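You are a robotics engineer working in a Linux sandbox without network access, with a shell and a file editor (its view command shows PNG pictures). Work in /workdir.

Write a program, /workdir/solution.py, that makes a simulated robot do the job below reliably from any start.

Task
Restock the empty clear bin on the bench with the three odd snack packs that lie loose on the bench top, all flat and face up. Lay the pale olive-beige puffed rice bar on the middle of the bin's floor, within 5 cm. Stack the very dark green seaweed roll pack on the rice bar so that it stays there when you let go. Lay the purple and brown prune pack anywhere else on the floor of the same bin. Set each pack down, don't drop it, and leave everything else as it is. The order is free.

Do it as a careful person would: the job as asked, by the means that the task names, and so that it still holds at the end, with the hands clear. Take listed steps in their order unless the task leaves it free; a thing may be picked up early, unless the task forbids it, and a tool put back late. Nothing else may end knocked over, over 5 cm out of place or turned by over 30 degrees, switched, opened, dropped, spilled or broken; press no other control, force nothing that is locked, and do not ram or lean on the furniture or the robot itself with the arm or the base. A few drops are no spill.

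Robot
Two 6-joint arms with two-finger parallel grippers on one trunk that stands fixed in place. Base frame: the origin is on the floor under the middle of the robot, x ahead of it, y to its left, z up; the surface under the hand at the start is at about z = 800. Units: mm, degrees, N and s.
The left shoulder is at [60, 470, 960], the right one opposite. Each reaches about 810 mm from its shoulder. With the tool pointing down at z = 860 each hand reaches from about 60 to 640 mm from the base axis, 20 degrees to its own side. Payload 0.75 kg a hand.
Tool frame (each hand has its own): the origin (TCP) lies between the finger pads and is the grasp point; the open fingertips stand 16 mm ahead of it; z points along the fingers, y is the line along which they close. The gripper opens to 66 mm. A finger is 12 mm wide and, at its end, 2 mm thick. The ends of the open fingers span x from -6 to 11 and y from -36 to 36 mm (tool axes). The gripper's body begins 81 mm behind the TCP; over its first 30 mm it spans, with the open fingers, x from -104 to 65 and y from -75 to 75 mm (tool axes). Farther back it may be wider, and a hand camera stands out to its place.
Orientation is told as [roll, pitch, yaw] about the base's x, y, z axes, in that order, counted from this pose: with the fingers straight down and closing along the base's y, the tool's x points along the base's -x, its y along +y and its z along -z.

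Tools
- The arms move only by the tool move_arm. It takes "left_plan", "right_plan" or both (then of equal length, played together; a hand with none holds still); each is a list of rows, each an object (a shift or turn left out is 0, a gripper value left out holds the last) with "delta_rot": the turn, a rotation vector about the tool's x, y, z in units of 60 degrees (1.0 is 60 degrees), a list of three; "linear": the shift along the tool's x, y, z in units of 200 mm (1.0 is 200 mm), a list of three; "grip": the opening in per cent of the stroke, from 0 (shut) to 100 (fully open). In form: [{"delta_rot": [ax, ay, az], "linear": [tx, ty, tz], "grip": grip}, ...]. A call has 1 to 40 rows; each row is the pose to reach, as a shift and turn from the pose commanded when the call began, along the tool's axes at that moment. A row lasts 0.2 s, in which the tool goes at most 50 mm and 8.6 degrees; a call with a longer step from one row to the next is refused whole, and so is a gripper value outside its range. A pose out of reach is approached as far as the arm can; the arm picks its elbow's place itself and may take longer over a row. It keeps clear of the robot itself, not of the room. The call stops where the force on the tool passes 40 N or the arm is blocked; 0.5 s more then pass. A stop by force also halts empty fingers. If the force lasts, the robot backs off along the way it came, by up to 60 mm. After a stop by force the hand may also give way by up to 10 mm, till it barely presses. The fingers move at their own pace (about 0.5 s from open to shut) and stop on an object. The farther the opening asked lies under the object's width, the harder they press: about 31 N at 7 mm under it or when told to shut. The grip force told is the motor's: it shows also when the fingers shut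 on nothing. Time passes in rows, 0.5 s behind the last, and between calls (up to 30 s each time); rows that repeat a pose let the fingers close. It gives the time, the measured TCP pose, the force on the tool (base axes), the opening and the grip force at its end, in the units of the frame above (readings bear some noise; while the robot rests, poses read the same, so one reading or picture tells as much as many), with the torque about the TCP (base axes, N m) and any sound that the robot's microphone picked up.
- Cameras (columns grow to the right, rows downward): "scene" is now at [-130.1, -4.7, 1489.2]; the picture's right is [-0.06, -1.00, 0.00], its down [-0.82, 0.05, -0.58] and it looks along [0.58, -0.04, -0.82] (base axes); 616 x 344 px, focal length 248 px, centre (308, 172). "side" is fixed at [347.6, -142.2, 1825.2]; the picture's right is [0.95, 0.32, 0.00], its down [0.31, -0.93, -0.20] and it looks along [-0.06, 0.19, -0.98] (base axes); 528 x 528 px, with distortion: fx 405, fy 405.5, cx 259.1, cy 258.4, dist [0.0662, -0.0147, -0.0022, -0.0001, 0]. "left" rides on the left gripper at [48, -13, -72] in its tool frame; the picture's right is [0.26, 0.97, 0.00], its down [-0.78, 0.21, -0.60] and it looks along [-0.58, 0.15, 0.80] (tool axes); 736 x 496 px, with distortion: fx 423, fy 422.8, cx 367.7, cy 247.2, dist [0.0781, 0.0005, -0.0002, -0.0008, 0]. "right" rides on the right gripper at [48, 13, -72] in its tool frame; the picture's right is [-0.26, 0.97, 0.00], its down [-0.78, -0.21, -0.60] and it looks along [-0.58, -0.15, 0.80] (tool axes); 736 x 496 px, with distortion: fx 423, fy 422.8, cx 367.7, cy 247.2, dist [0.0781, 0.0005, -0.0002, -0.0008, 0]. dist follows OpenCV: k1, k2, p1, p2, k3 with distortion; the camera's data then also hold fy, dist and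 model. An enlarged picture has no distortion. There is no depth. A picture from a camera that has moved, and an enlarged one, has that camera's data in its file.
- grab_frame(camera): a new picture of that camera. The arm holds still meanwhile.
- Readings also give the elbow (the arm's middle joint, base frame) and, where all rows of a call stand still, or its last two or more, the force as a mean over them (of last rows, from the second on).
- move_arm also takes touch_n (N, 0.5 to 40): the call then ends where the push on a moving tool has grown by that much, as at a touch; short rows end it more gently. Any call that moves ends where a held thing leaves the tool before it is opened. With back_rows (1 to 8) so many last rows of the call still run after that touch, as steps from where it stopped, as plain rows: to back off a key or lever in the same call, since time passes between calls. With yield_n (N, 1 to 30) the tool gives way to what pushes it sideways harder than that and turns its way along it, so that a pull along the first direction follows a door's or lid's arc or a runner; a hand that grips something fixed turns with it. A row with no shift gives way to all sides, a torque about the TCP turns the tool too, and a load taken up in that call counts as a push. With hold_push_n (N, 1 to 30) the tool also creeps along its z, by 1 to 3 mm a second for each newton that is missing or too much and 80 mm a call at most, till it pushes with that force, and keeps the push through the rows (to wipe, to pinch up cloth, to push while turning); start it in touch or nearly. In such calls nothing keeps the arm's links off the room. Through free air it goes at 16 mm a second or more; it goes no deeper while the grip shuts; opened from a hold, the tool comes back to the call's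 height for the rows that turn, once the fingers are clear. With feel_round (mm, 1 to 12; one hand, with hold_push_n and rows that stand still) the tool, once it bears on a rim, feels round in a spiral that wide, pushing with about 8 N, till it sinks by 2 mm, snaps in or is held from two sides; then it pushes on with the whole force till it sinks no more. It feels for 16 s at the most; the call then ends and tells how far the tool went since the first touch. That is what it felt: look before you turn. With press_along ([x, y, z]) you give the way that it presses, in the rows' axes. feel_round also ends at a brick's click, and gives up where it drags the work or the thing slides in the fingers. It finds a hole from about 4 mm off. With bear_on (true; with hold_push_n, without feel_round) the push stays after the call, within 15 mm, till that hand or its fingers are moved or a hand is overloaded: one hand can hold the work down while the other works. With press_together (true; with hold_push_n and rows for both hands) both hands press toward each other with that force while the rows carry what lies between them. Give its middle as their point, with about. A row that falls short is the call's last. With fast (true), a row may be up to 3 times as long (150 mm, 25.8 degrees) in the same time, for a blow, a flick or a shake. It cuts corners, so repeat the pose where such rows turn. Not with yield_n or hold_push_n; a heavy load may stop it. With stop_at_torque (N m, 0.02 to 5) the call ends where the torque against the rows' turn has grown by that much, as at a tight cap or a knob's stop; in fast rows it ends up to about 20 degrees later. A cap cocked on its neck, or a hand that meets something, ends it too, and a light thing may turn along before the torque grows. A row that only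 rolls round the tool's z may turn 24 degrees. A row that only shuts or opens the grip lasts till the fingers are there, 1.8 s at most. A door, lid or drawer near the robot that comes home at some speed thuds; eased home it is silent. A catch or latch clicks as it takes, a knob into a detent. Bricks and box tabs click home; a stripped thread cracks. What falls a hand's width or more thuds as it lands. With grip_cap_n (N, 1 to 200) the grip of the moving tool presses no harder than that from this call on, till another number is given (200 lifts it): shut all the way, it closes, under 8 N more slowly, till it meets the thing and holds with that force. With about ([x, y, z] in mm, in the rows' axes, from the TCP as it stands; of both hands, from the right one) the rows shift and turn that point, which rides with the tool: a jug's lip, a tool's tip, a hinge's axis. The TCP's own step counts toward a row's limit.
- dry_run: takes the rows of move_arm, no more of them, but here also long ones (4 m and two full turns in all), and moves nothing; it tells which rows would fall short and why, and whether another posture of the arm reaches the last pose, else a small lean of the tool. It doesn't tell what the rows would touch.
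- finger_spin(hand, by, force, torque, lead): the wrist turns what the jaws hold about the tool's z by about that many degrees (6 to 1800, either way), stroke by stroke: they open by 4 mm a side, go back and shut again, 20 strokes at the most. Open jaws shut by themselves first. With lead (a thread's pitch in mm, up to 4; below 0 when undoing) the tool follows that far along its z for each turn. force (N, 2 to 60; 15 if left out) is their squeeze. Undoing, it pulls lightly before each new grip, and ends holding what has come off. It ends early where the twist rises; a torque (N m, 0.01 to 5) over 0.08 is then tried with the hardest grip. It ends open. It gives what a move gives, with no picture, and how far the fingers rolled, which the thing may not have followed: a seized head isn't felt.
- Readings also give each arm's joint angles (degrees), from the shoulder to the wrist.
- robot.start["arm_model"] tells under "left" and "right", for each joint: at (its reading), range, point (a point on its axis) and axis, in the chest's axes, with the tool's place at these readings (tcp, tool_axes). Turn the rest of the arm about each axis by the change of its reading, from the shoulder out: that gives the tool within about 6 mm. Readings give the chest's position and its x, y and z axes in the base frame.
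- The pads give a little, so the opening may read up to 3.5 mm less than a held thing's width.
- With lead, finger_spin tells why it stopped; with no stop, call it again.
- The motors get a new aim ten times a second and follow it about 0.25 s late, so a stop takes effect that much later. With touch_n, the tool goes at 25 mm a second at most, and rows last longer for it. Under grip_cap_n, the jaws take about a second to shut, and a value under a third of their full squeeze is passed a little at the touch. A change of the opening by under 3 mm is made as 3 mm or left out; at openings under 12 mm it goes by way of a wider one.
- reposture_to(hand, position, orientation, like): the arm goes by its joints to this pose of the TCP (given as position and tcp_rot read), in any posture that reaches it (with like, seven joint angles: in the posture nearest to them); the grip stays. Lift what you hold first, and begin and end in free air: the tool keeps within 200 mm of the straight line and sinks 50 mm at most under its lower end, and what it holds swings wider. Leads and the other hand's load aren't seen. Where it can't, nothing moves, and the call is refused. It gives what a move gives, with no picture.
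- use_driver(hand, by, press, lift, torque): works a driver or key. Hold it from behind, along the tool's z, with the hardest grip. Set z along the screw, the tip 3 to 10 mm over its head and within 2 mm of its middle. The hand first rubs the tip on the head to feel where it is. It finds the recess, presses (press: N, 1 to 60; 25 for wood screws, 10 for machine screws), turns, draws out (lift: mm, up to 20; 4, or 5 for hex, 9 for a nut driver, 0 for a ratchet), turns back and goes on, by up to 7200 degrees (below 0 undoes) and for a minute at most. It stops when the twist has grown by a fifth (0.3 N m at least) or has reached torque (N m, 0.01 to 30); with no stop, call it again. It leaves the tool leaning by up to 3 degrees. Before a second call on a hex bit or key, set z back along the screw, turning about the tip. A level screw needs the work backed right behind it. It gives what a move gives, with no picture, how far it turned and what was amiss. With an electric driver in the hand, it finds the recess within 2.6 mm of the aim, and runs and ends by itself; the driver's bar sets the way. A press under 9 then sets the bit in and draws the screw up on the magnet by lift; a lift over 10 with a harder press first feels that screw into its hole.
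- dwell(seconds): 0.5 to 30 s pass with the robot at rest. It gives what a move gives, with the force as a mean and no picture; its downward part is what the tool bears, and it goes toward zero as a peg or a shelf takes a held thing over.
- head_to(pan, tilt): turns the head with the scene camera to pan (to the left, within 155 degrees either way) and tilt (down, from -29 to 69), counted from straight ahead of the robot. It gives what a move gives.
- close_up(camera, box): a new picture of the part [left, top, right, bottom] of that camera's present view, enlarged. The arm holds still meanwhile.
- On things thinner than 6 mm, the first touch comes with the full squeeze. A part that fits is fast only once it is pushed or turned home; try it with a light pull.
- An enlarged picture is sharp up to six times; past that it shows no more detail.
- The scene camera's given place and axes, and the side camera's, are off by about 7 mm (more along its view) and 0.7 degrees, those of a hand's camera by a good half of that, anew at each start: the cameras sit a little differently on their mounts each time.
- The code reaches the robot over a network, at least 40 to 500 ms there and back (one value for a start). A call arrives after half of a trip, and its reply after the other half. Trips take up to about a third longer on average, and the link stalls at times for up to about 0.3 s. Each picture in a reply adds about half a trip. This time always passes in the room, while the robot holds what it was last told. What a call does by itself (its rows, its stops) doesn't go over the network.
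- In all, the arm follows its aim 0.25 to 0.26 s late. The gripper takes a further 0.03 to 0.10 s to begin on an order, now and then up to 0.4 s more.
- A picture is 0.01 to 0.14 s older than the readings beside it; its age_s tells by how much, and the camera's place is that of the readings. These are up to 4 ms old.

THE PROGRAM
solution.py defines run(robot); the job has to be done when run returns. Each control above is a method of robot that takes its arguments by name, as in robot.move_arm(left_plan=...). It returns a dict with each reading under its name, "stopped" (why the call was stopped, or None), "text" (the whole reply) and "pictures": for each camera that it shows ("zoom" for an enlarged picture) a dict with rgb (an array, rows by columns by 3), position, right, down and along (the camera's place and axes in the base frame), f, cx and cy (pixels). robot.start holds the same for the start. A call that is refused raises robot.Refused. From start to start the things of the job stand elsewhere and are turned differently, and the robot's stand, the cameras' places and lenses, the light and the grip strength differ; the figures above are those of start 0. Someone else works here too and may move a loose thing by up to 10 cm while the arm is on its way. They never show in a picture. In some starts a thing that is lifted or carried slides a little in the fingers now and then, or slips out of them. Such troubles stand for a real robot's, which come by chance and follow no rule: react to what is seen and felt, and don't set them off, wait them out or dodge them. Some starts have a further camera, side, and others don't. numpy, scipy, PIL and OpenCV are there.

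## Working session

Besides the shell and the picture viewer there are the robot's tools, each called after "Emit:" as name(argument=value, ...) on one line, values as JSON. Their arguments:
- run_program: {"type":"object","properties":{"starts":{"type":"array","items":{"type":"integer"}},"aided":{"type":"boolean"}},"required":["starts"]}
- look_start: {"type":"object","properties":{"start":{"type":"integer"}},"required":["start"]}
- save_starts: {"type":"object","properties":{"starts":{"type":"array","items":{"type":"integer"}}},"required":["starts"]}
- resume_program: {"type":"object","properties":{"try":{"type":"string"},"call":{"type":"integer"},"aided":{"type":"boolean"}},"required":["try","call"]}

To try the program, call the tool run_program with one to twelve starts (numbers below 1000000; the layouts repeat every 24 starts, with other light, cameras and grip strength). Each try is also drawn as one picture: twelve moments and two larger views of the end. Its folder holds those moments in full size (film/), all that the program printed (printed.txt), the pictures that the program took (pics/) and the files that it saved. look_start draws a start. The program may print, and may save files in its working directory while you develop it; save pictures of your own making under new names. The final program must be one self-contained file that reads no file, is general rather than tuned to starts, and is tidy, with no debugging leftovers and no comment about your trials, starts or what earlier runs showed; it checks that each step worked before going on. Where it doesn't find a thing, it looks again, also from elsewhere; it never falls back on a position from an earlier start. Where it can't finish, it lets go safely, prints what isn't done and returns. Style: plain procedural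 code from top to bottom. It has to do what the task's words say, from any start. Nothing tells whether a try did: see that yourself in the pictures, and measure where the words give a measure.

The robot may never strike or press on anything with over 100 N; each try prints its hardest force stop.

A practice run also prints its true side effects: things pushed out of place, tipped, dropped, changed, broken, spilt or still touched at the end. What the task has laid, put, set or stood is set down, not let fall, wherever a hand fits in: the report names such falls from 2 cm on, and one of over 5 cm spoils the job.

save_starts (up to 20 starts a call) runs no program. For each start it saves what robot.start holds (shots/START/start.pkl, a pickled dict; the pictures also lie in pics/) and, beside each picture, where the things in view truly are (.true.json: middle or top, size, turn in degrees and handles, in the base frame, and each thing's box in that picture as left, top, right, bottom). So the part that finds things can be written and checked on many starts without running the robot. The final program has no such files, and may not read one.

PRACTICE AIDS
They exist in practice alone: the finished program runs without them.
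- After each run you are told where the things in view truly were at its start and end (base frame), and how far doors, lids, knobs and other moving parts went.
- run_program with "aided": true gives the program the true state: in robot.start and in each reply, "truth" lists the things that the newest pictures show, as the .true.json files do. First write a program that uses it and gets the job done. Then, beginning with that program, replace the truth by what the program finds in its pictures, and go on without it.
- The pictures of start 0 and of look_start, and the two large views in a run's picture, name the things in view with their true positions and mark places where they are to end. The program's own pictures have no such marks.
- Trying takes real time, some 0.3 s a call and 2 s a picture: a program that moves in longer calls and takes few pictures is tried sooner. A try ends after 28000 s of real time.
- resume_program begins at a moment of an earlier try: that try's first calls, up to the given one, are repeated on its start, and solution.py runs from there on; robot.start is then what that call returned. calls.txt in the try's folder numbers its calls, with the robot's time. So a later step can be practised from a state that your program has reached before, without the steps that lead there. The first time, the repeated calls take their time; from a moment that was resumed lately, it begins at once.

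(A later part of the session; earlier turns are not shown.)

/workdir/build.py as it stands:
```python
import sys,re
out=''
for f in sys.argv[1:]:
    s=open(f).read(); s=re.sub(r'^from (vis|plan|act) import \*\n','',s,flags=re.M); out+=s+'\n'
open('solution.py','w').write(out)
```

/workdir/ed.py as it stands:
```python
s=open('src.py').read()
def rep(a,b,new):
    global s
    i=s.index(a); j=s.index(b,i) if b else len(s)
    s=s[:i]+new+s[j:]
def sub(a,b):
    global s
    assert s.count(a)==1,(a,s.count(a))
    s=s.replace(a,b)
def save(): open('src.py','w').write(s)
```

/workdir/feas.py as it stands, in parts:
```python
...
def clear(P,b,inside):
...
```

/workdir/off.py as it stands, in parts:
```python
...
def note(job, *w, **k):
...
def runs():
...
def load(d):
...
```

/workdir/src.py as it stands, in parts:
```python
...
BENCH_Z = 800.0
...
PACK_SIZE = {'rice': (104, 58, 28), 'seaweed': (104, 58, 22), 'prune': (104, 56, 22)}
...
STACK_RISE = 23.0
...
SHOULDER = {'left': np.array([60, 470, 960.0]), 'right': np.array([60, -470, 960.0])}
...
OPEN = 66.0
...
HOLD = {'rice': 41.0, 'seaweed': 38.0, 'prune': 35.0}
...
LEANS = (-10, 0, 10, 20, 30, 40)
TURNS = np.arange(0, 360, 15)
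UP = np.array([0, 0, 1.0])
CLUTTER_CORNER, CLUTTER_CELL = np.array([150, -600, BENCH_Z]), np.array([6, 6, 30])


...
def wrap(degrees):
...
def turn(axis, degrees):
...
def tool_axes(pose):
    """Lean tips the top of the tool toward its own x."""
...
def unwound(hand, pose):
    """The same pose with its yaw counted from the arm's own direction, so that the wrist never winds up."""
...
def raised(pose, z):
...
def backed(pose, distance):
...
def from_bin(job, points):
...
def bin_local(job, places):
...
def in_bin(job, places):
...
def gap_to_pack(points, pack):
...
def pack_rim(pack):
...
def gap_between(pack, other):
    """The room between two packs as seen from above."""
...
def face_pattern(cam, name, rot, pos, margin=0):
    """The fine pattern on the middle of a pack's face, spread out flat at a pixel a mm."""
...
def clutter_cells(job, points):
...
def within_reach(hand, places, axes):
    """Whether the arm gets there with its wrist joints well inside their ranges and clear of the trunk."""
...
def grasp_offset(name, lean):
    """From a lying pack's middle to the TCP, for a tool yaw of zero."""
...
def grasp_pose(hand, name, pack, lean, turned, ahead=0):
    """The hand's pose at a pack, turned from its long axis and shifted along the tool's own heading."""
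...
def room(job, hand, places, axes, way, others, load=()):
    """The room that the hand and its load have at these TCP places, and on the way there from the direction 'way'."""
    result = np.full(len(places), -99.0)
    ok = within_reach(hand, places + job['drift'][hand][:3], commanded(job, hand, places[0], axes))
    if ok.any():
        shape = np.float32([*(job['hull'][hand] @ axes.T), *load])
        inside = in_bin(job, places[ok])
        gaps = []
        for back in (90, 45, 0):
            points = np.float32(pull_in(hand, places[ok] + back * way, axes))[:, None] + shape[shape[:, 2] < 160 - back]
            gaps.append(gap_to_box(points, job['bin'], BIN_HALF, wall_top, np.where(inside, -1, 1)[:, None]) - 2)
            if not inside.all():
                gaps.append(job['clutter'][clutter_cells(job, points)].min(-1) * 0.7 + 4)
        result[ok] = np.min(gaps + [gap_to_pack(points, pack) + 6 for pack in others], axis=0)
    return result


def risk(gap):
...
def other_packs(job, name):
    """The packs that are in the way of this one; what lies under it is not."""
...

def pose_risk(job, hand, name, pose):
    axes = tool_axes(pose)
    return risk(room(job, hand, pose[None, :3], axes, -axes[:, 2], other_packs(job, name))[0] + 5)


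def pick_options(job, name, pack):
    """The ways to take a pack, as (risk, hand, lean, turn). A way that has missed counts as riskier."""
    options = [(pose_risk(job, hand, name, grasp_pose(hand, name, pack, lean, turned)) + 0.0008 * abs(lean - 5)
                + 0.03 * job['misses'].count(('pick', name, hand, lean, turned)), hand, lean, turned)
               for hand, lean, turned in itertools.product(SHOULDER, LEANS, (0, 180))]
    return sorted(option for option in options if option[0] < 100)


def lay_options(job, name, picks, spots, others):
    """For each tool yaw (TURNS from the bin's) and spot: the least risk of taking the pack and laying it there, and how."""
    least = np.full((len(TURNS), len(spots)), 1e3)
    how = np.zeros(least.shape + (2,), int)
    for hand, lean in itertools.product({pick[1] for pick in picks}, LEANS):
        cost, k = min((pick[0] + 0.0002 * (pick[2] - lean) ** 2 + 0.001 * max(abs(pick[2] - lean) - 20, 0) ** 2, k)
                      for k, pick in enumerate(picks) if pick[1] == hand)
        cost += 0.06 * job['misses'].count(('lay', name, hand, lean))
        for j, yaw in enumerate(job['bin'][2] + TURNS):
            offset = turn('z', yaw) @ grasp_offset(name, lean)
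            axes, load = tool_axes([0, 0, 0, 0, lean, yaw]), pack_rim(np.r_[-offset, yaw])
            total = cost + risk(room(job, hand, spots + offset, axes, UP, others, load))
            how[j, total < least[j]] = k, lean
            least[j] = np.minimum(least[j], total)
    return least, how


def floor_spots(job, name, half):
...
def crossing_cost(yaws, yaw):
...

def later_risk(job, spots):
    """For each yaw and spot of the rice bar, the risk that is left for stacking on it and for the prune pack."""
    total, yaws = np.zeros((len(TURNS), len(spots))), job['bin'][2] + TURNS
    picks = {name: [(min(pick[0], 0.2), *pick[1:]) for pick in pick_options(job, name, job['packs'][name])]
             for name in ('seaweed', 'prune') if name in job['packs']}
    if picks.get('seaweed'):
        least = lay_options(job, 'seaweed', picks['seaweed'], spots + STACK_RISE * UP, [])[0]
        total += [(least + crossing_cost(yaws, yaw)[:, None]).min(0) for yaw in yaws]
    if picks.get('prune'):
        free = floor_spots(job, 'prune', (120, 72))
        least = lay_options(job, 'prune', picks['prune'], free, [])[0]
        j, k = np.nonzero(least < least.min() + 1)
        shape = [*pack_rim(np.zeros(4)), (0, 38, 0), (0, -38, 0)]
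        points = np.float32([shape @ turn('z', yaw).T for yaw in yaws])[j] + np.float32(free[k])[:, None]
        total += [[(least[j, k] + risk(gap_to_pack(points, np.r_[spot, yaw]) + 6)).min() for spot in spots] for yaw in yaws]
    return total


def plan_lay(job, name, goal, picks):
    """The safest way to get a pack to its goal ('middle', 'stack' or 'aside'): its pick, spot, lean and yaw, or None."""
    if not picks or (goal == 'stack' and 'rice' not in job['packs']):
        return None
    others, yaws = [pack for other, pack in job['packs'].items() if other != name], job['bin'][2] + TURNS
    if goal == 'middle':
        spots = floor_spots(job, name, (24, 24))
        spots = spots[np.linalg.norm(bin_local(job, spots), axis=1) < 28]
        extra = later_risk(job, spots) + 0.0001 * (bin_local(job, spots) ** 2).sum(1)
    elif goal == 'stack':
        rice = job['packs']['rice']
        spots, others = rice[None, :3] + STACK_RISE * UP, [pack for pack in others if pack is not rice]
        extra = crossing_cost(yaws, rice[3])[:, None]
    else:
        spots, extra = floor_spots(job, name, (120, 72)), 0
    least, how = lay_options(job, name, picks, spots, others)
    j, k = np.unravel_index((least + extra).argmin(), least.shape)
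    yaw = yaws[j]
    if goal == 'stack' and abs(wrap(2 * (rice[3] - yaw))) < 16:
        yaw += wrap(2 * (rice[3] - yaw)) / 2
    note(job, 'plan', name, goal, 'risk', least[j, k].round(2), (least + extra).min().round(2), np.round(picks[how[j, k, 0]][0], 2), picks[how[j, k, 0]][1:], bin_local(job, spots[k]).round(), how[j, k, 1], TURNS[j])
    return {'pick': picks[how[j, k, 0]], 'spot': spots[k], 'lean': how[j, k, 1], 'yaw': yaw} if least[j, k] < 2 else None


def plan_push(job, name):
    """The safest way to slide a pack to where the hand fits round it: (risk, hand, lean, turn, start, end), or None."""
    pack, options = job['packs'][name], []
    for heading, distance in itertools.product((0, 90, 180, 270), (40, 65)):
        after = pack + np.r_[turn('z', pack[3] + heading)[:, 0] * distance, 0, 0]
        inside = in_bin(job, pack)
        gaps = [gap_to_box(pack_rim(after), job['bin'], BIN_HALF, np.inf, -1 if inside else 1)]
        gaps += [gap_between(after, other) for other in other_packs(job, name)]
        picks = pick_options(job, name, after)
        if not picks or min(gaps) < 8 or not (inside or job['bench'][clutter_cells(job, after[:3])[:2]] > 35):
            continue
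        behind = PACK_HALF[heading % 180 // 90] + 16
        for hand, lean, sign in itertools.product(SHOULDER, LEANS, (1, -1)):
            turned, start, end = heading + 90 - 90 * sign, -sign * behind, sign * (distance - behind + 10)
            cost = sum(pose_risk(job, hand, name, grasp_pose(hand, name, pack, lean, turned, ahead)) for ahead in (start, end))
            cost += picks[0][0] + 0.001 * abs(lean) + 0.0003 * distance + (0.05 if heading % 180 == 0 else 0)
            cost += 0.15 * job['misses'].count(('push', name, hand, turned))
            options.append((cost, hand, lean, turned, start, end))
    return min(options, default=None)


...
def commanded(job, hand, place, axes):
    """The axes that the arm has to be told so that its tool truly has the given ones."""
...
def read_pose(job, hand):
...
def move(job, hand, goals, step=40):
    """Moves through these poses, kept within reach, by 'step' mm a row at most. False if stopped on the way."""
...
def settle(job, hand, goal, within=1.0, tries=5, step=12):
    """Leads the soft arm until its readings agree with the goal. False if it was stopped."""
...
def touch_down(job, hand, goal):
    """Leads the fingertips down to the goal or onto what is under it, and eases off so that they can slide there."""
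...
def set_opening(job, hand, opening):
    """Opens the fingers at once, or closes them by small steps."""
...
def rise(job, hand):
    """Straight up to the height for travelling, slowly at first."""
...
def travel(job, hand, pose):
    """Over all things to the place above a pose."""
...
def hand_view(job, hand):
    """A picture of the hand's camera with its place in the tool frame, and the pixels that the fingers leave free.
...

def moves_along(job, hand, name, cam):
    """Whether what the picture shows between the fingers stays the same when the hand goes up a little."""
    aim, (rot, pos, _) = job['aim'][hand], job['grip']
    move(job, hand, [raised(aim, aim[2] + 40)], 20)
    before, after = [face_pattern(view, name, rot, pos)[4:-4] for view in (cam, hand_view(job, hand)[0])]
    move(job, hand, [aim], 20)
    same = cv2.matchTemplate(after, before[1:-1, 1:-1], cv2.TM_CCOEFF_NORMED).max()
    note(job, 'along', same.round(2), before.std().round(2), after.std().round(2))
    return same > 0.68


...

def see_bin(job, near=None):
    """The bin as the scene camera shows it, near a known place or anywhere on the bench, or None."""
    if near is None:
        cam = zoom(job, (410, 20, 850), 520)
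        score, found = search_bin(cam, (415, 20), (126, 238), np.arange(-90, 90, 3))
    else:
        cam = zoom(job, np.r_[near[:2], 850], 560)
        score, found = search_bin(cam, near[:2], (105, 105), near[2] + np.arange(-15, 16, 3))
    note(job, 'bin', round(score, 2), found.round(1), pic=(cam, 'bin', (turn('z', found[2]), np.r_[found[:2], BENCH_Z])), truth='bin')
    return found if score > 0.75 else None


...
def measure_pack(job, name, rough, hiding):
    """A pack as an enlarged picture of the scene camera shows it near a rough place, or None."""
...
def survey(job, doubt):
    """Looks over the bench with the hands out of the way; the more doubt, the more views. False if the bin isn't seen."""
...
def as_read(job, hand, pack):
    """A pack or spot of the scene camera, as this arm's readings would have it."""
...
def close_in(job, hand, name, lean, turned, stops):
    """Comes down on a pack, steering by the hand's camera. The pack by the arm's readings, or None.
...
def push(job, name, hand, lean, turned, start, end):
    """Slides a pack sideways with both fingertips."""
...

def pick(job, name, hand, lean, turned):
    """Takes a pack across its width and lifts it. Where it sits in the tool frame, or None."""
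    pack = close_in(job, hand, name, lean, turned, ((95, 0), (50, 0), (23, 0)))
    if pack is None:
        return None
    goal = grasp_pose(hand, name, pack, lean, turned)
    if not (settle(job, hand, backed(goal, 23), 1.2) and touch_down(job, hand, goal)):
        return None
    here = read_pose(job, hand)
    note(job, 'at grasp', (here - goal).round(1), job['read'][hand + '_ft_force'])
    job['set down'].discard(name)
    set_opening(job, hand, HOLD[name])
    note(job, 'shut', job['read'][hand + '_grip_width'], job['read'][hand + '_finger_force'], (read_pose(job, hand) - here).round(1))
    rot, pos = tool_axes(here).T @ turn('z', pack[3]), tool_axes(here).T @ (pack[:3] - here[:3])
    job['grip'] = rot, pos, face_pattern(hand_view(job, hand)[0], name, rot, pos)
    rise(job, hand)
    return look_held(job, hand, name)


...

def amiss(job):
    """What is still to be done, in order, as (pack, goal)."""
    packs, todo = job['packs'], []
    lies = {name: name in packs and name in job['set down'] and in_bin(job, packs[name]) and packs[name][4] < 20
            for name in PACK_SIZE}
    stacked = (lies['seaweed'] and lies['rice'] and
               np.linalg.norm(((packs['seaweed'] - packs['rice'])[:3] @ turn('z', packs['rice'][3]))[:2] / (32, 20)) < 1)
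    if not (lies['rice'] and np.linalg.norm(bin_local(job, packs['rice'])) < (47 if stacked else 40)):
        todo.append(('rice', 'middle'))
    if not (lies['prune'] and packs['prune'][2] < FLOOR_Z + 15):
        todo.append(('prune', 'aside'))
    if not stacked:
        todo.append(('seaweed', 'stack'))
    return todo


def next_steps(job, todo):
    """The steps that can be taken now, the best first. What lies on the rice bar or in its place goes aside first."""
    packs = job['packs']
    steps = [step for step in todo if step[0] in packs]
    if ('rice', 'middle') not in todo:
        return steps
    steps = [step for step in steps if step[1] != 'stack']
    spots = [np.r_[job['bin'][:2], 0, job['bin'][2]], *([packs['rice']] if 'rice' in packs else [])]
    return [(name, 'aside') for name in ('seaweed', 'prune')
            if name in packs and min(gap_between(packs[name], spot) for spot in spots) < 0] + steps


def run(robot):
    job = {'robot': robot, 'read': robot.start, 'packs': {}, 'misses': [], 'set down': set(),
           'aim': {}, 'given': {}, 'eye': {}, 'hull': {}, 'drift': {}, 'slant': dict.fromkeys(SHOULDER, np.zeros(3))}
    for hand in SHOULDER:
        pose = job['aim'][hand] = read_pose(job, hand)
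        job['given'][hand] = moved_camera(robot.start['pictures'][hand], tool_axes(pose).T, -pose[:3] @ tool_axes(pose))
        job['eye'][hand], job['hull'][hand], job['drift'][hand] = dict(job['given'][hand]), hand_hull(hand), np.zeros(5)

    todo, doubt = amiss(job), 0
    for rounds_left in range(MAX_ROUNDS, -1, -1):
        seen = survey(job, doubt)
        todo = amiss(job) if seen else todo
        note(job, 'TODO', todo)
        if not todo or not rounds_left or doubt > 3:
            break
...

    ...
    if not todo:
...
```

```bash
cd /workdir && cat > /tmp/e.py <<'E'
exec(open('ed.py').read())
sub("TURNS = np.arange(0, 360, 15)\n", "TURNS = np.arange(0, 360, 15)\nANY_PICK = [(0.0, hand, lean, 0) for hand in SHOULDER for lean in LEANS]\nRELAY_RISK = 0.2\n")
sub("cost += 0.06 * job['misses'].count(('lay', name, hand, lean))", "cost += 0.15 * job['misses'].count(('lay', name, hand, lean))")
rep("def later_risk(", "def plan_push(", '''def later_risk(job, spots):
    """For each yaw and spot of the rice bar, the risk that is left for stacking on it and for the prune pack."""
    total, yaws = np.zeros((len(TURNS), len(spots))), job['bin'][2] + TURNS
    picks = {name: [(RELAY_RISK, *pick[1:]) for pick in ANY_PICK]
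             + pick_options(job, name, job['packs'][name]) for name in ('seaweed', 'prune') if name in job['packs']}
    if 'seaweed' in picks:
        least = lay_options(job, 'seaweed', picks['seaweed'], spots + STACK_RISE * UP, [])[0]
        total += [(least + crossing_cost(yaws, yaw)[:, None]).min(0) for yaw in yaws]
    if 'prune' in picks:
        free = floor_spots(job, 'prune', (120, 72))
        least = lay_options(job, 'prune', picks['prune'], free, [])[0]
        j, k = np.nonzero(least < least.min() + 0.6)
        shape = [*pack_rim(np.zeros(4)), (0, 38, 0), (0, -38, 0)]
        points = np.float32([shape @ turn('z', yaw).T for yaw in yaws])[j] + np.float32(free[k])[:, None]
        total += [[(least[j, k] + risk(gap_to_pack(points, np.r_[spot, yaw]) + 6)).min() for spot in spots] for yaw in yaws]
    return total


def relay_spots(job, name, onward, others):
    """Free spots on the bench, and for each yaw and spot the risk of going on from there by the plan 'onward'."""
    spots = np.array([(x, y, BENCH_Z + PACK_SIZE[name][2] / 2) for x in range(250, 480, 20) for y in range(-320, 321, 20)])
    spots = spots[(job['bench'][clutter_cells(job, spots)[:2]] > 60) & ~in_bin(job, spots)]
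    hand = onward['pick'][1]
    farther = spots + (spots - SHOULDER[hand]) * [0.025, 0.025, 0]
    least = np.maximum(*[lay_options(job, name, [(onward['total'], hand, onward['lean'], 0)], places, others)[0]
                         for places in (spots, farther)])
    return spots, RELAY_RISK + np.minimum(least, np.roll(least, len(TURNS) // 2, 0))


def plan_lay(job, name, goal, picks, onward=None):
    """The safest way to get a pack to its goal ('middle', 'stack', 'aside' or 'bench'), or None."""
    if not picks or (goal == 'stack' and 'rice' not in job['packs']):
        return None
    others, yaws = [pack for other, pack in job['packs'].items() if other != name], job['bin'][2] + TURNS
    if goal == 'middle':
        spots = floor_spots(job, name, (24, 24))
        spots = spots[np.linalg.norm(bin_local(job, spots), axis=1) < 28]
        extra = later_risk(job, spots) + 0.0001 * (bin_local(job, spots) ** 2).sum(1)
    elif goal == 'stack':
        rice = job['packs']['rice']
        spots, others = rice[None, :3] + STACK_RISE * UP, [pack for pack in others if pack is not rice]
        extra = crossing_cost(yaws, rice[3])[:, None]
    elif goal == 'aside':
        spots, extra = floor_spots(job, name, (120, 72)), 0
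    else:
        spots, extra = relay_spots(job, name, onward, others)
    if not len(spots):
        return None
    least, how = lay_options(job, name, picks, spots, others)
    j, k = np.unravel_index((least + extra).argmin(), least.shape)
    yaw = yaws[j]
    if goal == 'stack' and abs(wrap(2 * (rice[3] - yaw))) < 16:
        yaw += wrap(2 * (rice[3] - yaw)) / 2
    note(job, 'plan', name, goal, 'risk', least[j, k].round(2), (least + extra).min().round(2), np.round(picks[how[j, k, 0]][0], 2), picks[how[j, k, 0]][1:], bin_local(job, spots[k]).round(), how[j, k, 1], TURNS[j])
    plan = {'goal': goal, 'pick': picks[how[j, k, 0]], 'spot': spots[k], 'lean': how[j, k, 1], 'yaw': yaw,
            'risk': least[j, k], 'total': (least + extra).min()}
    return plan if plan['risk'] < 2 and plan['total'] < 5 else None


def plan_carry(job, name, goal, picks):
    """The way straight to the goal or, if that is safer, to a spot on the bench where a hand can take it anew."""
    direct = plan_lay(job, name, goal, picks)
    if not picks or (direct and direct['risk'] < min(picks)[0] + RELAY_RISK):
        return direct
    onward = plan_lay(job, name, goal, ANY_PICK)
    relay = onward and plan_lay(job, name, 'bench', picks, onward)
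    return min(filter(None, (direct, relay)), key=lambda plan: plan['total'], default=None)


''')
sub("    result = np.full(len(places), -99.0)\n    ok = within_reach(hand, places + job['drift'][hand][:3], commanded(job, hand, places[0], axes))\n",
    "    result = np.full(len(places), -99.0)\n    ok = within_reach(hand, places + job['drift'][hand][:3], commanded(job, hand, job['bin'], axes))\n")
rep("def moves_along(", "def see_bin(", '''def memorise_grip(job, hand, name, rot, pos):
    job['grip'] = rot, pos, face_pattern(hand_view(job, hand)[0], name, rot, pos)
    job['held'] = pos


def look_held(job, hand, name):
    """Follows the gripped pack's middle in the tool frame. False if it isn't recognised between the fingers.

    It presses too lightly to be felt, so it is known by the pattern that it showed when it was gripped."""
    cam, _ = hand_view(job, hand)
    rot, pos, pattern = job['grip']
    found = []
    for down, pitch in itertools.product(range(-2, 19, 2), range(-20, 21, 5)):
        turned, moved = turn('y', pitch) @ rot, pos + [0, 0, down]
        match = cv2.matchTemplate(face_pattern(cam, name, turned, moved, 20), pattern, cv2.TM_CCOEFF_NORMED)
        _, same, _, (column, row) = cv2.minMaxLoc(match)
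        found.append((same - 0.008 * abs(down - 2) - 0.003 * abs(pitch), *(moved + turned @ [column - 20, row - 5, 0])))
    same, *place = max(found)
    note(job, 'held', name, f'{same:.2f}', (place - pos).round(), job['read'][hand + '_finger_force'], pic=(cam, name, (rot, np.array(place))), truth=name, hand=hand, held=(rot, np.array(place)))
    if same > 0.42:
        job['held'] = np.array(place)
    return same > 0.42


''')
rep("def pick(", "def amiss(", '''def grip(job, name, hand, lean, turned):
    """Closes the fingers across a pack's width. False if they didn't get there."""
    pack = close_in(job, hand, name, lean, turned, ((95, 0), (50, 0), (23, 0)))
    if pack is None:
        return False
    goal = grasp_pose(hand, name, pack, lean, turned)
    if not (settle(job, hand, backed(goal, 23), 1.2) and touch_down(job, hand, goal)):
        return False
    here = read_pose(job, hand)
    note(job, 'at grasp', (here - goal).round(1), job['read'][hand + '_ft_force'])
    job['set down'].discard(name)
    set_opening(job, hand, HOLD[name])
    note(job, 'shut', job['read'][hand + '_grip_width'], job['read'][hand + '_finger_force'], (read_pose(job, hand) - here).round(1))
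    memorise_grip(job, hand, name, tool_axes(here).T @ turn('z', pack[3]), (pack[:3] - here[:3]) @ tool_axes(here))
    return True


def lay_pose(job, hand, name, plan):
    """The hand's pose that sets the held pack on its spot, with the fingertips still clear of what is under it."""
    *spot, yaw, _ = as_read(job, hand, np.r_[plan['spot'], plan['yaw'], 0])
    pose = np.r_[spot - tool_axes([0, 0, 0, 0, plan['lean'], yaw]) @ job['held'] - 2 * UP, 0, plan['lean'], yaw]
    return unwound(hand, raised(pose, max(pose[2], spot[2] + grasp_offset(name, plan['lean'])[2] + 4)))


def still_there(job, goal):
    """Whether the bin, and the rice bar to be stacked on, are seen where they were."""
    found = see_bin(job, job['bin'])
    if found is None or np.linalg.norm(found[:2] - job['bin'][:2]) > 14:
        return False
    if goal != 'stack':
        return True
    rice = measure_pack(job, 'rice', job['packs']['rice'], {})
    return rice is not None and np.linalg.norm(rice[:2] - job['packs']['rice'][:2]) < 14


def lower(job, hand, name, plan, trusting):
    """Brings the held pack down to its spot. False if it may be lost or the hand was stopped high above."""
    pose = lay_pose(job, hand, name, plan)
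    if travel(job, hand, pose) and move(job, hand, [raised(pose, pose[2] + 40)], 20):
        if not (look_held(job, hand, name) or trusting):
            return False
        pose = lay_pose(job, hand, name, plan)
        if settle(job, hand, raised(pose, pose[2] + 14), 1.5):
            settle(job, hand, pose, 1.5, 2, 3)
        note(job, 'down', (read_pose(job, hand) - pose).round(1), job['read'][hand + '_ft_force'], truth=name)
        if read_pose(job, hand)[2] < pose[2] + 14:
            return True
    job['misses'].append(('lay', name, hand, plan['lean']))
    return False


def carry(job, name, goal, plan):
    """Carries the gripped pack till it is down (True) or seen lying somewhere. If the way stays barred, it goes back."""
    origin, pick = job['packs'].pop(name), plan['pick']
    hand, back = pick[1], {'goal': 'bench', 'spot': origin[:3], 'lean': pick[2], 'yaw': origin[3] + pick[3]}
    for attempt in range(6):
        held = rise(job, hand) and (attempt or look_held(job, hand, name))
        held = held and travel(job, hand, lay_pose(job, hand, name, plan)) and look_held(job, hand, name)
        if (attempt > 1 or held) and (attempt or still_there(job, plan['goal'])):
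            if lower(job, hand, name, plan, attempt > 1):
                return True
        survey(job, 0)
        if name in job['packs']:
            break
        memorise_grip(job, hand, name, job['grip'][0], job['held'])
        plan = (attempt < 3 and plan_carry(job, name, goal, [pick])) or back
    return False


def transfer(job, name, goal):
    """One try at bringing a pack toward its goal; where the hand doesn't fit round it, it is only slid clear.

    False if there is no safe way to do either."""
    plan = plan_carry(job, name, goal, pick_options(job, name, job['packs'][name]))
    if plan is None or plan['pick'][0] > 0.15:
        slide = plan_push(job, name)
        note(job, 'push', slide)
        if slide and slide[0] < (1.5 if plan is None else plan['pick'][0] + 0.1):
            push(job, name, *slide[1:])
            job['misses'].append(('push', name, slide[1], slide[3]))
            return True
    if plan is None:
        return False
    hand, rice = plan['pick'][1], job['packs'].get('rice')
    # An arm's error changes with its posture, so it first sees the rice bar from where it is going to stack on it.
    sighted = (plan['goal'] == 'stack' and gap_between(job['packs'][name], rice) > 0
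               and close_in(job, hand, 'rice', plan['lean'], plan['yaw'] - rice[3], ((80, 70), (0, 42))) is not None)
    drift = job['drift'][hand]
    gripped = grip(job, name, *plan['pick'][1:])
    if sighted:
        job['drift'][hand] = drift
    if gripped and carry(job, name, goal, plan):
        job['set down'].add(name)
    else:
        job['misses'].append(('pick', name, *plan['pick'][1:]))
    set_opening(job, hand, OPEN)
    rise(job, hand)
    return True


''')
save()
E
python /tmp/e.py && python build.py src.py dev.py && cat > t41.py <<'E'
exec(open('off.py').read())
import sys
R = runs()
for n in map(int, sys.argv[1:]):
    job = load(R[n]); job['talk'] = len(sys.argv) < 5; out = []
    for name, goal in (('rice', 'middle'), ('prune', 'aside'), ('seaweed', 'stack')):
        for _ in range(3):
            t = time.time(); p = plan_carry(job, name, goal, pick_options(job, name, job['packs'][name])); t = time.time() - t
            if p is None: out.append(name + ' None'); break
            out.append(f"{name[0]}:{p['goal'][:3]} {p['pick'][1][0]}{p['pick'][2]}>{p['lean']} p{p['pick'][0]:.2f} r{p['risk']:.2f} {bin_local(job, p['spot']).round() if p['goal'] != 'stack' else ''} {t:.0f}s")
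            job['packs'][name] = np.r_[p['spot'], p['yaw'] - p['pick'][3], 0]
            if p['goal'] != 'bench': break
    print(n, ' | '.join(out))
E
python t41.py $(seq 0 23)
```

```text
0 r:mid l20>20 p0.02 r0.03 [-24. -12.] 2s | p:asi r40>40 p0.03 r0.52 [60. 24.] 3s | s:sta r10>10 p0.01 r0.04  0s
1 r:mid l20>20 p0.05 r0.06 [-24. -12.] 2s | p:asi r30>30 p0.02 r0.06 [72. 24.] 1s | s:sta r10>10 p0.12 r0.17  0s
2 r:mid l0>0 p0.04 r0.11 [12. 24.] 1s | p:asi r0>0 p0.01 r0.11 [-84. -12.] 1s | s:sta r30>30 p0.09 r0.13  0s
3 r:mid l20>20 p0.01 r0.02 [24. 12.] 3s | p:asi r30>30 p0.16 r0.20 [-72. -24.] 0s | s:sta r10>10 p0.01 r0.06  0s
4 r:mid l10>10 p0.41 r0.45 [24. 12.] 2s | p:asi r10>10 p0.01 r0.08 [-72.   0.] 0s | s:sta r10>10 p0.03 r0.06  0s
5 r:mid l10>10 p0.00 r0.04 [24. 12.] 2s | p:asi r10>10 p0.00 r0.08 [-72.   0.] 1s | s:sta r10>10 p0.00 r0.04  0s
6 r:mid l20>20 p0.10 r0.11 [-24. -12.] 2s | p:asi r10>20 p0.01 r0.08 [72. 24.] 0s | s:sta r-10>-10 p0.04 r0.07  0s
7 r:mid l10>20 p0.01 r0.04 [-24. -12.] 1s | p:ben r10>10 p0.03 r0.14 [ -22. -224.] 2s | p:asi l30>30 p0.28 r0.31 [72. 24.] 3s | s:sta l30>30 p0.07 r0.12  0s
8 r:mid l40>20 p0.87 r0.97 [-24. -12.] 2s | p:asi r10>20 p0.01 r0.09 [72. 24.] 0s | s:sta r30>30 p0.02 r0.06  0s
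9 r:mid l20>20 p0.01 r0.02 [-24. -12.] 2s | p:asi r10>20 p0.48 r0.56 [72. 24.] 0s | s:sta r-10>-10 p0.01 r0.05  0s
10 r:mid l10>20 p0.00 r0.06 [-24. -12.] 2s | p:asi r10>20 p0.00 r0.16 [ 60. -24.] 0s | s:sta r30>30 p0.02 r0.09  0s
11 r:mid l20>20 p0.01 r0.02 [-24. -12.] 2s | p:asi r10>20 p0.00 r0.08 [72. 24.] 1s | s:sta r20>20 p0.02 r0.06  0s
12 r:mid l20>20 p0.01 r0.02 [-24. -12.] 2s | p:asi r30>30 p0.02 r0.06 [72. 24.] 1s | s:sta r10>10 p0.03 r0.09  0s
13 r:mid l30>20 p0.58 r0.71 [-24.  -0.] 2s | p:asi r10>20 p0.00 r0.15 [ 72. -12.] 0s | s:sta r20>20 p0.05 r0.09  0s
14 r:mid l10>20 p0.00 r0.04 [24. 12.] 2s | p:asi r10>20 p0.00 r0.08 [-72. -24.] 1s | s:sta r10>10 p0.07 r0.12  0s
15 r:mid l20>10 p0.04 r0.10 [24. 12.] 2s | p:asi r-10>-10 p0.01 r0.08 [-72. -24.] 0s | s:sta r10>10 p0.07 r0.10  0s
16 r:mid l10>20 p0.00 r0.04 [-24. -12.] 2s | p:asi r30>30 p0.02 r0.06 [72. 24.] 0s | s:sta r10>10 p0.00 r0.06  0s
17 r:mid l10>20 p0.48 r0.56 [ 24. -12.] 1s | p:asi r10>20 p0.00 r0.14 [-60.  24.] 0s | s:sta r40>40 p0.04 r0.13  0s
18 r:mid l20>20 p0.01 r0.07 [-24.  12.] 2s | p:asi r20>30 p0.03 r0.17 [84. 12.] 1s | s:sta r20>20 p0.03 r0.05  0s
19 r:mid l20>20 p0.02 r0.03 [-24. -12.] 2s | p:asi r20>20 p0.01 r0.06 [72. 24.] 0s | s:sta r10>10 p0.00 r0.04  0s
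20 r:mid l20>20 p0.01 r0.02 [-24. -12.] 1s | p:asi r40>30 p0.40 r0.46 [72. 24.] 0s | s:sta r10>10 p0.01 r0.06  0s
21 r:mid l10>20 p0.00 r0.04 [-24. -12.] 2s | p:asi r30>30 p0.02 r0.06 [72. 24.] 1s | s:sta r10>10 p0.01 r0.06  0s
22 r:mid l20>20 p0.02 r0.03 [-24. -12.] 2s | p:asi r10>20 p0.00 r0.08 [72. 24.] 0s | s:sta r-10>-10 p0.01 r0.05  0s
23 r:mid l20>20 p0.01 r0.07 [ 24. -12.] 2s | p:asi r30>30 p0.02 r0.15 [-72.  24.] 0s | s:ben r10>10 p0.02 r0.02 [ -94. -241.] 1s | s:sta l20>20 p0.02 r0.04  0s
```

```bash
cd /workdir && cat > /tmp/e.py <<'E'
exec(open('ed.py').read())
sub('''    onward = plan_lay(job, name, goal, ANY_PICK)
    relay = onward and plan_lay(job, name, 'bench', picks, onward)
    return min(filter(None, (direct, relay)), key=lambda plan: plan['total'], default=None)
''', '''    onwards = [plan_lay(job, name, goal, [pick for pick in ANY_PICK if pick[1] == hand]) for hand in SHOULDER]
    relays = [plan_lay(job, name, 'bench', picks, onward) for onward in onwards if onward]
    return min(filter(None, [direct, *relays]), key=lambda plan: plan['total'], default=None)
''')
save()
E
python /tmp/e.py; python t41.py 0 7 23 | cut -c1-250
```

```text
plan rice middle risk 0.03 0.26 0.02 ('left', 20, 180) [-24. -12.] 20 300
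plan prune aside risk 0.52 0.52 0.03 ('right', 40, 180) [60. 24.] 40 0
plan prune aside risk 0.04 0.04 0.0 ('left', 30, 0) [72. 24.] 30 30
plan prune aside risk 0.5 0.5 0.0 ('right', 40, 0) [60. 24.] 40 0
plan prune bench risk 2.01 87.78 0.0 ('right', 10, 180) [-164. -156.] 10 90
plan prune bench risk 0.0 0.7 0.0 ('right', 10, 180) [-254. -289.] 10 60
plan seaweed stack risk 0.04 0.07 0.01 ('right', 10, 0) [-24. -12.] 10 60
0 r:mid l20>20 p0.02 r0.03 [-24. -12.] 2s | p:asi r40>40 p0.03 r0.52 [60. 24.] 3s | s:sta r10>10 p0.01 r0.04  0s
plan rice middle risk 0.04 0.49 0.01 ('left', 10, 0) [-24. -12.] 20 300
plan prune aside risk 1.56 1.56 0.05 ('right', -10, 0) [-108.  -24.] -10 180
plan prune aside risk 0.04 0.04 0.0 ('left', 30, 0) [72. 24.] 30 30
plan prune aside risk 1.46 1.46 0.0 ('right', 30, 0) [-96.  24.] 30 105
plan prune bench risk 0.14 0.91 0.03 ('right', 10, 0) [ -22. -224.] 10 135
plan prune bench risk 0.03 1.7 0.03 ('right', 10, 0) [-167. -417.] 10 150
plan prune aside risk 0.31 0.31 0.28 ('left', 30, 180) [72. 24.] 30 30
plan prune aside risk 0.04 0.04 0.0 ('left', 30, 0) [72. 24.] 30 30
plan prune aside risk 1.46 1.46 0.0 ('right', 30, 0) [-96.  24.] 30 105
plan prune bench risk 0.28 0.52 0.28 ('left', 30, 180) [-48. 212.] 30 270
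plan prune bench risk 0.06 1.73 0.06 ('right', 0, 180) [-167. -417.] 0 150
plan seaweed stack risk 0.12 0.14 0.07 ('left', 30, 180) [-24. -12.] 30 345
7 r:mid l10>20 p0.01 r0.04 [-24. -12.] 2s | p:ben r10>10 p0.03 r0.14 [ -22. -224.] 4s | p:asi l30>30 p0.28 r0.31 [72. 24.] 7s | s:sta l30>30 p0.07 r0.12  0s
plan rice middle risk 0.07 0.47 0.01 ('left', 20, 180) [ 24. -12.] 20 255
plan prune aside risk 0.15 0.15 0.02 ('right', 30, 180) [-72.  24.] 30 105
plan seaweed stack risk 1.44 1.44 0.03 ('right', 20, 0) [ 24. -12.] 30 60
plan seaweed stack risk 0.02 0.02 0.0 ('left', 10, 0) [ 24. -12.] 10 240
plan seaweed stack risk 1.39 1.39 0.0 ('right', 30, 0) [ 24. -12.] 30 60
plan seaweed bench risk 0.02 0.26 0.02 ('right', 10, 0) [ -94. -241.] 10 300
plan seaweed bench risk 0.02 1.61 0.02 ('right', 10, 0) [ -80. -441.] 10 315
plan seaweed stack risk 0.04 0.05 0.02 ('left', 20, 0) [ 24. -12.] 20 225
23 r:mid l20>20 p0.01 r0.07 [ 24. -12.] 2s | p:asi r30>30 p0.02 r0.15 [-72.  24.] 0s | s:ben r10>10 p0.02 r0.02 [ -94. -241.] 4s | s:sta l20>20 p0.02 r0.04  0s
```

```bash
cd /workdir && cat > /tmp/e.py <<'E'
exec(open('ed.py').read())
sub("ANY_PICK = [(0.0, hand, lean, 0) for hand in SHOULDER for lean in LEANS]\nRELAY_RISK = 0.2\n", "")
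rep("def pose_risk(", "def pick_options(", '''def pose_risk(job, hand, name, pose):
    axes = tool_axes(pose)
    return risk(room(job, hand, pose[None, :3], axes, -axes[:, 2], other_packs(job, name))[0] + 5)


''')
rep("def later_risk(", "def plan_push(", '''def relay_options(job, name, picks, others):
    """The picks that become possible once the pack has been laid elsewhere on the bench, each with the plan for that."""
    spots = np.array([(x, y, BENCH_Z + PACK_SIZE[name][2] / 2) for x in range(250, 480, 25) for y in range(-300, 301, 25)])
    spots = spots[(job['bench'][clutter_cells(job, spots)[:2]] > 60) & ~in_bin(job, spots)]
    if not (picks and len(spots)):
        return {}
    least, how = lay_options(job, name, picks, spots, others)
    relays, yaws = {}, job['bin'][2] + TURNS
    for hand, lean in itertools.product(SHOULDER, LEANS):
        places = np.vstack([spots, spots + (spots - SHOULDER[hand]) * [0.025, 0.025, 0]])
        again = np.zeros(least.shape)
        for j, yaw in enumerate(yaws):
            axes, offset = tool_axes([0, 0, 0, 0, lean, yaw]), turn('z', yaw) @ grasp_offset(name, lean)
            again[j] = risk(room(job, hand, places + offset, axes, -axes[:, 2], others).reshape(2, -1).min(0))
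        total = 0.2 + 0.0008 * abs(lean - 5) + least + np.minimum(again, np.roll(again, len(TURNS) // 2, 0))
        j, k = np.unravel_index(total.argmin(), total.shape)
        relays[total[j, k], hand, lean, -1] = {'goal': 'bench', 'pick': picks[how[j, k, 0]], 'spot': spots[k],
                                               'lean': how[j, k, 1], 'yaw': yaws[j]}
    return relays


def later_picks(job, name):
    """The ways to take a pack later on, when the others are gone and it can be slid clear."""
    picks = [(min(pick[0], 0.2), *pick[1:]) for pick in pick_options(job, name, job['packs'][name])]
    return picks + list(relay_options(job, name, picks, []))


def later_risk(job, spots):
    """For each yaw and spot of the rice bar, the risk that is left for stacking on it and for the prune pack."""
    total, yaws = np.zeros((len(TURNS), len(spots))), job['bin'][2] + TURNS
    picks = {name: later_picks(job, name) for name in ('seaweed', 'prune') if name in job['packs']}
    if picks.get('seaweed'):
        least = lay_options(job, 'seaweed', picks['seaweed'], spots + STACK_RISE * UP, [])[0]
        total += [(least + crossing_cost(yaws, yaw)[:, None]).min(0) for yaw in yaws]
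    if picks.get('prune'):
        free = floor_spots(job, 'prune', (120, 72))
        least, how = lay_options(job, 'prune', picks['prune'], free, [])
        j, k = np.nonzero(least < least.min() + 0.5)
        low = np.array([(2, -36, 16), (2, 36, 16), (65, -20, -66), (65, 20, -66)])
        shapes = {lean: [*pack_rim(np.zeros(4)), *(low @ tool_axes([0, 0, 0, 0, lean, 0]).T + grasp_offset('prune', lean))]
                  for lean in LEANS}
        points = np.float32([shapes[how[a, b, 1]] @ turn('z', yaws[a]).T + free[b] for a, b in zip(j, k)])
        total += [[(least[j, k] + risk(gap_to_pack(points, np.r_[spot, yaw]) + 6)).min() for spot in spots] for yaw in yaws]
    return total


def middle_place(job):
    return np.r_[from_bin(job, [0, 0, 18]), job['bin'][2] + 90, 0]


def plan_lay(job, name, goal, picks):
    """The safest way to get a pack to its goal ('middle', 'stack' or 'aside'), or first to another spot on the bench.

    A plan tells the pick, the spot, the hand's lean and yaw there and the risk; None if there is no safe way."""
    if not picks or (goal == 'stack' and 'rice' not in job['packs']):
        return None
    others, yaws = [pack for other, pack in job['packs'].items() if other != name], job['bin'][2] + TURNS
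    rice, relays = job['packs'].get('rice'), relay_options(job, name, picks, others)
    if goal == 'middle':
        spots = floor_spots(job, name, (24, 24))
        spots = spots[np.linalg.norm(bin_local(job, spots), axis=1) < 28]
        extra = later_risk(job, spots) + 0.0001 * (bin_local(job, spots) ** 2).sum(1)
    elif goal == 'stack':
        spots, others = rice[None, :3] + STACK_RISE * UP, [pack for pack in others if pack is not rice]
        extra = crossing_cost(yaws, rice[3])[:, None]
    else:
        spots, extra = floor_spots(job, name, (120, 72)), 0
        others += [middle_place(job)] if rice is None or not in_bin(job, rice) else []
    picks = picks + list(relays)
    least, how = lay_options(job, name, picks, spots, others)
    j, k = np.unravel_index((least + extra).argmin(), least.shape)
    pick, yaw = picks[how[j, k, 0]], yaws[j]
    if goal == 'stack' and abs(wrap(2 * (rice[3] - yaw))) < 16:
        yaw += wrap(2 * (rice[3] - yaw)) / 2
    plan = relays.get(pick, {'goal': goal, 'pick': pick, 'spot': spots[k], 'lean': how[j, k, 1], 'yaw': yaw})
    note(job, 'plan', name, plan['goal'], 'risk', least[j, k].round(2), (least + extra).min().round(2), np.round(plan['pick'][0], 2), plan['pick'][1:], bin_local(job, plan['spot']).round(), plan['lean'], round(plan['yaw']))
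    return dict(plan, risk=least[j, k]) if least[j, k] < 2 else None


''')
sub("plan = (attempt < 3 and plan_carry(job, name, goal, [pick])) or back", "plan = (attempt < 3 and plan_lay(job, name, goal, [pick])) or back")
sub('''def transfer(job, name, goal):''', '''def transfer(job, name, goal, plan):''')
sub('''    plan = plan_carry(job, name, goal, pick_options(job, name, job['packs'][name]))
''', '')
rep("def next_steps(", "def run(", '''def next_steps(job, todo):
    """The steps that can be taken now, the best first, as (pack, goal, plan).

    What lies on the rice bar or in its place goes aside before it. After it, a risky step waits for the other one."""
    packs = job['packs']
    steps = [step for step in todo if step[0] in packs]
    if ('rice', 'middle') in todo:
        places = [middle_place(job), *([packs['rice']] if 'rice' in packs else [])]
        steps = [(name, 'aside') for name in ('seaweed', 'prune') if name in packs
                 and min(gap_between(packs[name], place) for place in places) < 0] + [s for s in steps if s[1] != 'stack']
    waiting = []
    for name, goal in steps:
        plan = plan_lay(job, name, goal, pick_options(job, name, packs[name]))
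        if goal == 'aside' and ('rice', 'middle') not in todo and (plan is None or plan['risk'] > plan['pick'][0] + 0.5):
            waiting.append((name, goal, plan))
        else:
            yield name, goal, plan
    yield from waiting


''')
save()
s=open('t41.py').read().replace("p = plan_carry(", "p = plan_lay(")
open('t41.py','w').write(s)
E
python /tmp/e.py; python t41.py $(seq 0 23) | cut -c1-250
```

```text
0 r:mid l20>20 p0.02 r0.06 [ 24. -12.] 4s | p:asi r0>0 p0.00 r0.07 [-72.  -0.] 2s | s:sta r30>30 p0.02 r0.06  1s
1 r:mid l20>20 p0.05 r0.06 [-24. -12.] 4s | p:asi r30>30 p0.02 r0.06 [72. 24.] 2s | s:sta r10>10 p0.12 r0.17  1s
2 r:mid l0>0 p0.04 r0.11 [12. 24.] 4s | p:asi r0>0 p0.01 r0.11 [-84. -12.] 2s | s:sta r30>30 p0.09 r0.13  1s
3 r:mid l20>20 p0.01 r0.02 [24. 12.] 4s | p:asi r30>30 p0.16 r0.20 [-72. -24.] 2s | s:sta r10>10 p0.01 r0.06  1s
4 r:mid l10>10 p0.41 r0.45 [24. 12.] 5s | p:asi r10>10 p0.01 r0.08 [-72.   0.] 2s | s:sta r10>10 p0.03 r0.06  1s
5 r:mid l10>10 p0.00 r0.04 [24. 12.] 5s | p:asi r10>10 p0.00 r0.08 [-72.   0.] 2s | s:sta r10>10 p0.00 r0.04  1s
6 r:mid l20>20 p0.10 r0.11 [-24. -12.] 4s | p:asi r10>20 p0.01 r0.08 [72. 24.] 2s | s:sta r-10>-10 p0.04 r0.07  1s
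7 r:mid l10>20 p0.01 r0.07 [ 24. -12.] 4s | p:asi r10>20 p0.03 r0.27 [-60.   0.] 2s | s:sta l30>20 p0.07 r0.12  1s
8 r:mid l40>20 p0.87 r0.97 [-24. -12.] 5s | p:asi r10>20 p0.01 r0.09 [72. 24.] 2s | s:sta r30>30 p0.02 r0.06  1s
9 r:mid l10>10 p0.00 r0.04 [24. 12.] 4s | p:asi r10>10 p0.48 r0.56 [-72.  -0.] 2s | s:sta r10>10 p0.00 r0.04  2s
10 r:mid l10>20 p0.00 r0.06 [-24. -12.] 5s | p:asi r10>20 p0.00 r0.16 [ 60. -24.] 2s | s:sta r30>30 p0.02 r0.09  2s
11 r:mid l20>20 p0.01 r0.02 [-24. -12.] 5s | p:asi r10>20 p0.00 r0.08 [72. 24.] 2s | s:sta r20>20 p0.02 r0.06  1s
12 r:mid l20>20 p0.01 r0.02 [-24. -12.] 4s | p:asi r30>30 p0.02 r0.06 [72. 24.] 2s | s:sta r10>10 p0.03 r0.09  1s
13 r:mid l30>20 p0.58 r0.65 [-24.  -0.] 4s | p:asi r10>10 p0.00 r0.18 [72. 12.] 2s | s:sta r20>20 p0.05 r0.09  1s
14 r:mid l10>20 p0.00 r0.04 [24. 12.] 4s | p:asi r10>20 p0.00 r0.08 [-72. -24.] 2s | s:sta r10>10 p0.07 r0.12  1s
15 r:mid l20>10 p0.04 r0.10 [24. 12.] 4s | p:asi r-10>-10 p0.01 r0.08 [-72. -24.] 2s | s:sta r10>10 p0.07 r0.10  1s
16 r:mid l10>20 p0.00 r0.04 [-24. -12.] 5s | p:asi r30>30 p0.02 r0.06 [72. 24.] 2s | s:sta r10>10 p0.00 r0.06  1s
17 r:mid l10>20 p0.48 r0.56 [ 24. -12.] 4s | p:asi r10>20 p0.00 r0.14 [-60.  24.] 2s | s:sta r40>40 p0.04 r0.13  1s
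18 r:mid l20>20 p0.01 r0.07 [-24.  12.] 5s | p:asi r20>30 p0.03 r0.17 [84. 12.] 2s | s:sta r20>20 p0.03 r0.05  1s
19 r:mid l20>20 p0.02 r0.06 [-24.  12.] 4s | p:asi r20>20 p0.01 r0.11 [ 84. -12.] 2s | s:sta r10>10 p0.00 r0.03  1s
20 r:mid l20>20 p0.01 r0.02 [-24. -12.] 4s | p:asi r40>30 p0.40 r0.46 [72. 24.] 2s | s:sta r10>10 p0.01 r0.06  1s
21 r:mid l10>20 p0.00 r0.04 [-24. -12.] 4s | p:asi r30>30 p0.02 r0.06 [72. 24.] 2s | s:sta r10>10 p0.01 r0.06  1s
22 r:mid l20>20 p0.02 r0.03 [-24. -12.] 5s | p:asi r10>20 p0.00 r0.08 [72. 24.] 2s | s:sta r-10>-10 p0.01 r0.05  1s
23 r:mid l20>20 p0.01 r0.03 [12. 24.] 5s | p:ben r0>0 p0.00 r0.31 [ -81. -270.] 2s | p:asi l30>30 p0.02 r0.10 [-84.  -0.] 2s | s:sta r20>40 p0.03 r0.19  1s
```

```bash
cd /workdir && python build.py src.py dev.py && python -m pyflakes solution.py 2>/dev/null; python -c "import solution"
```

```text
(no output)
```

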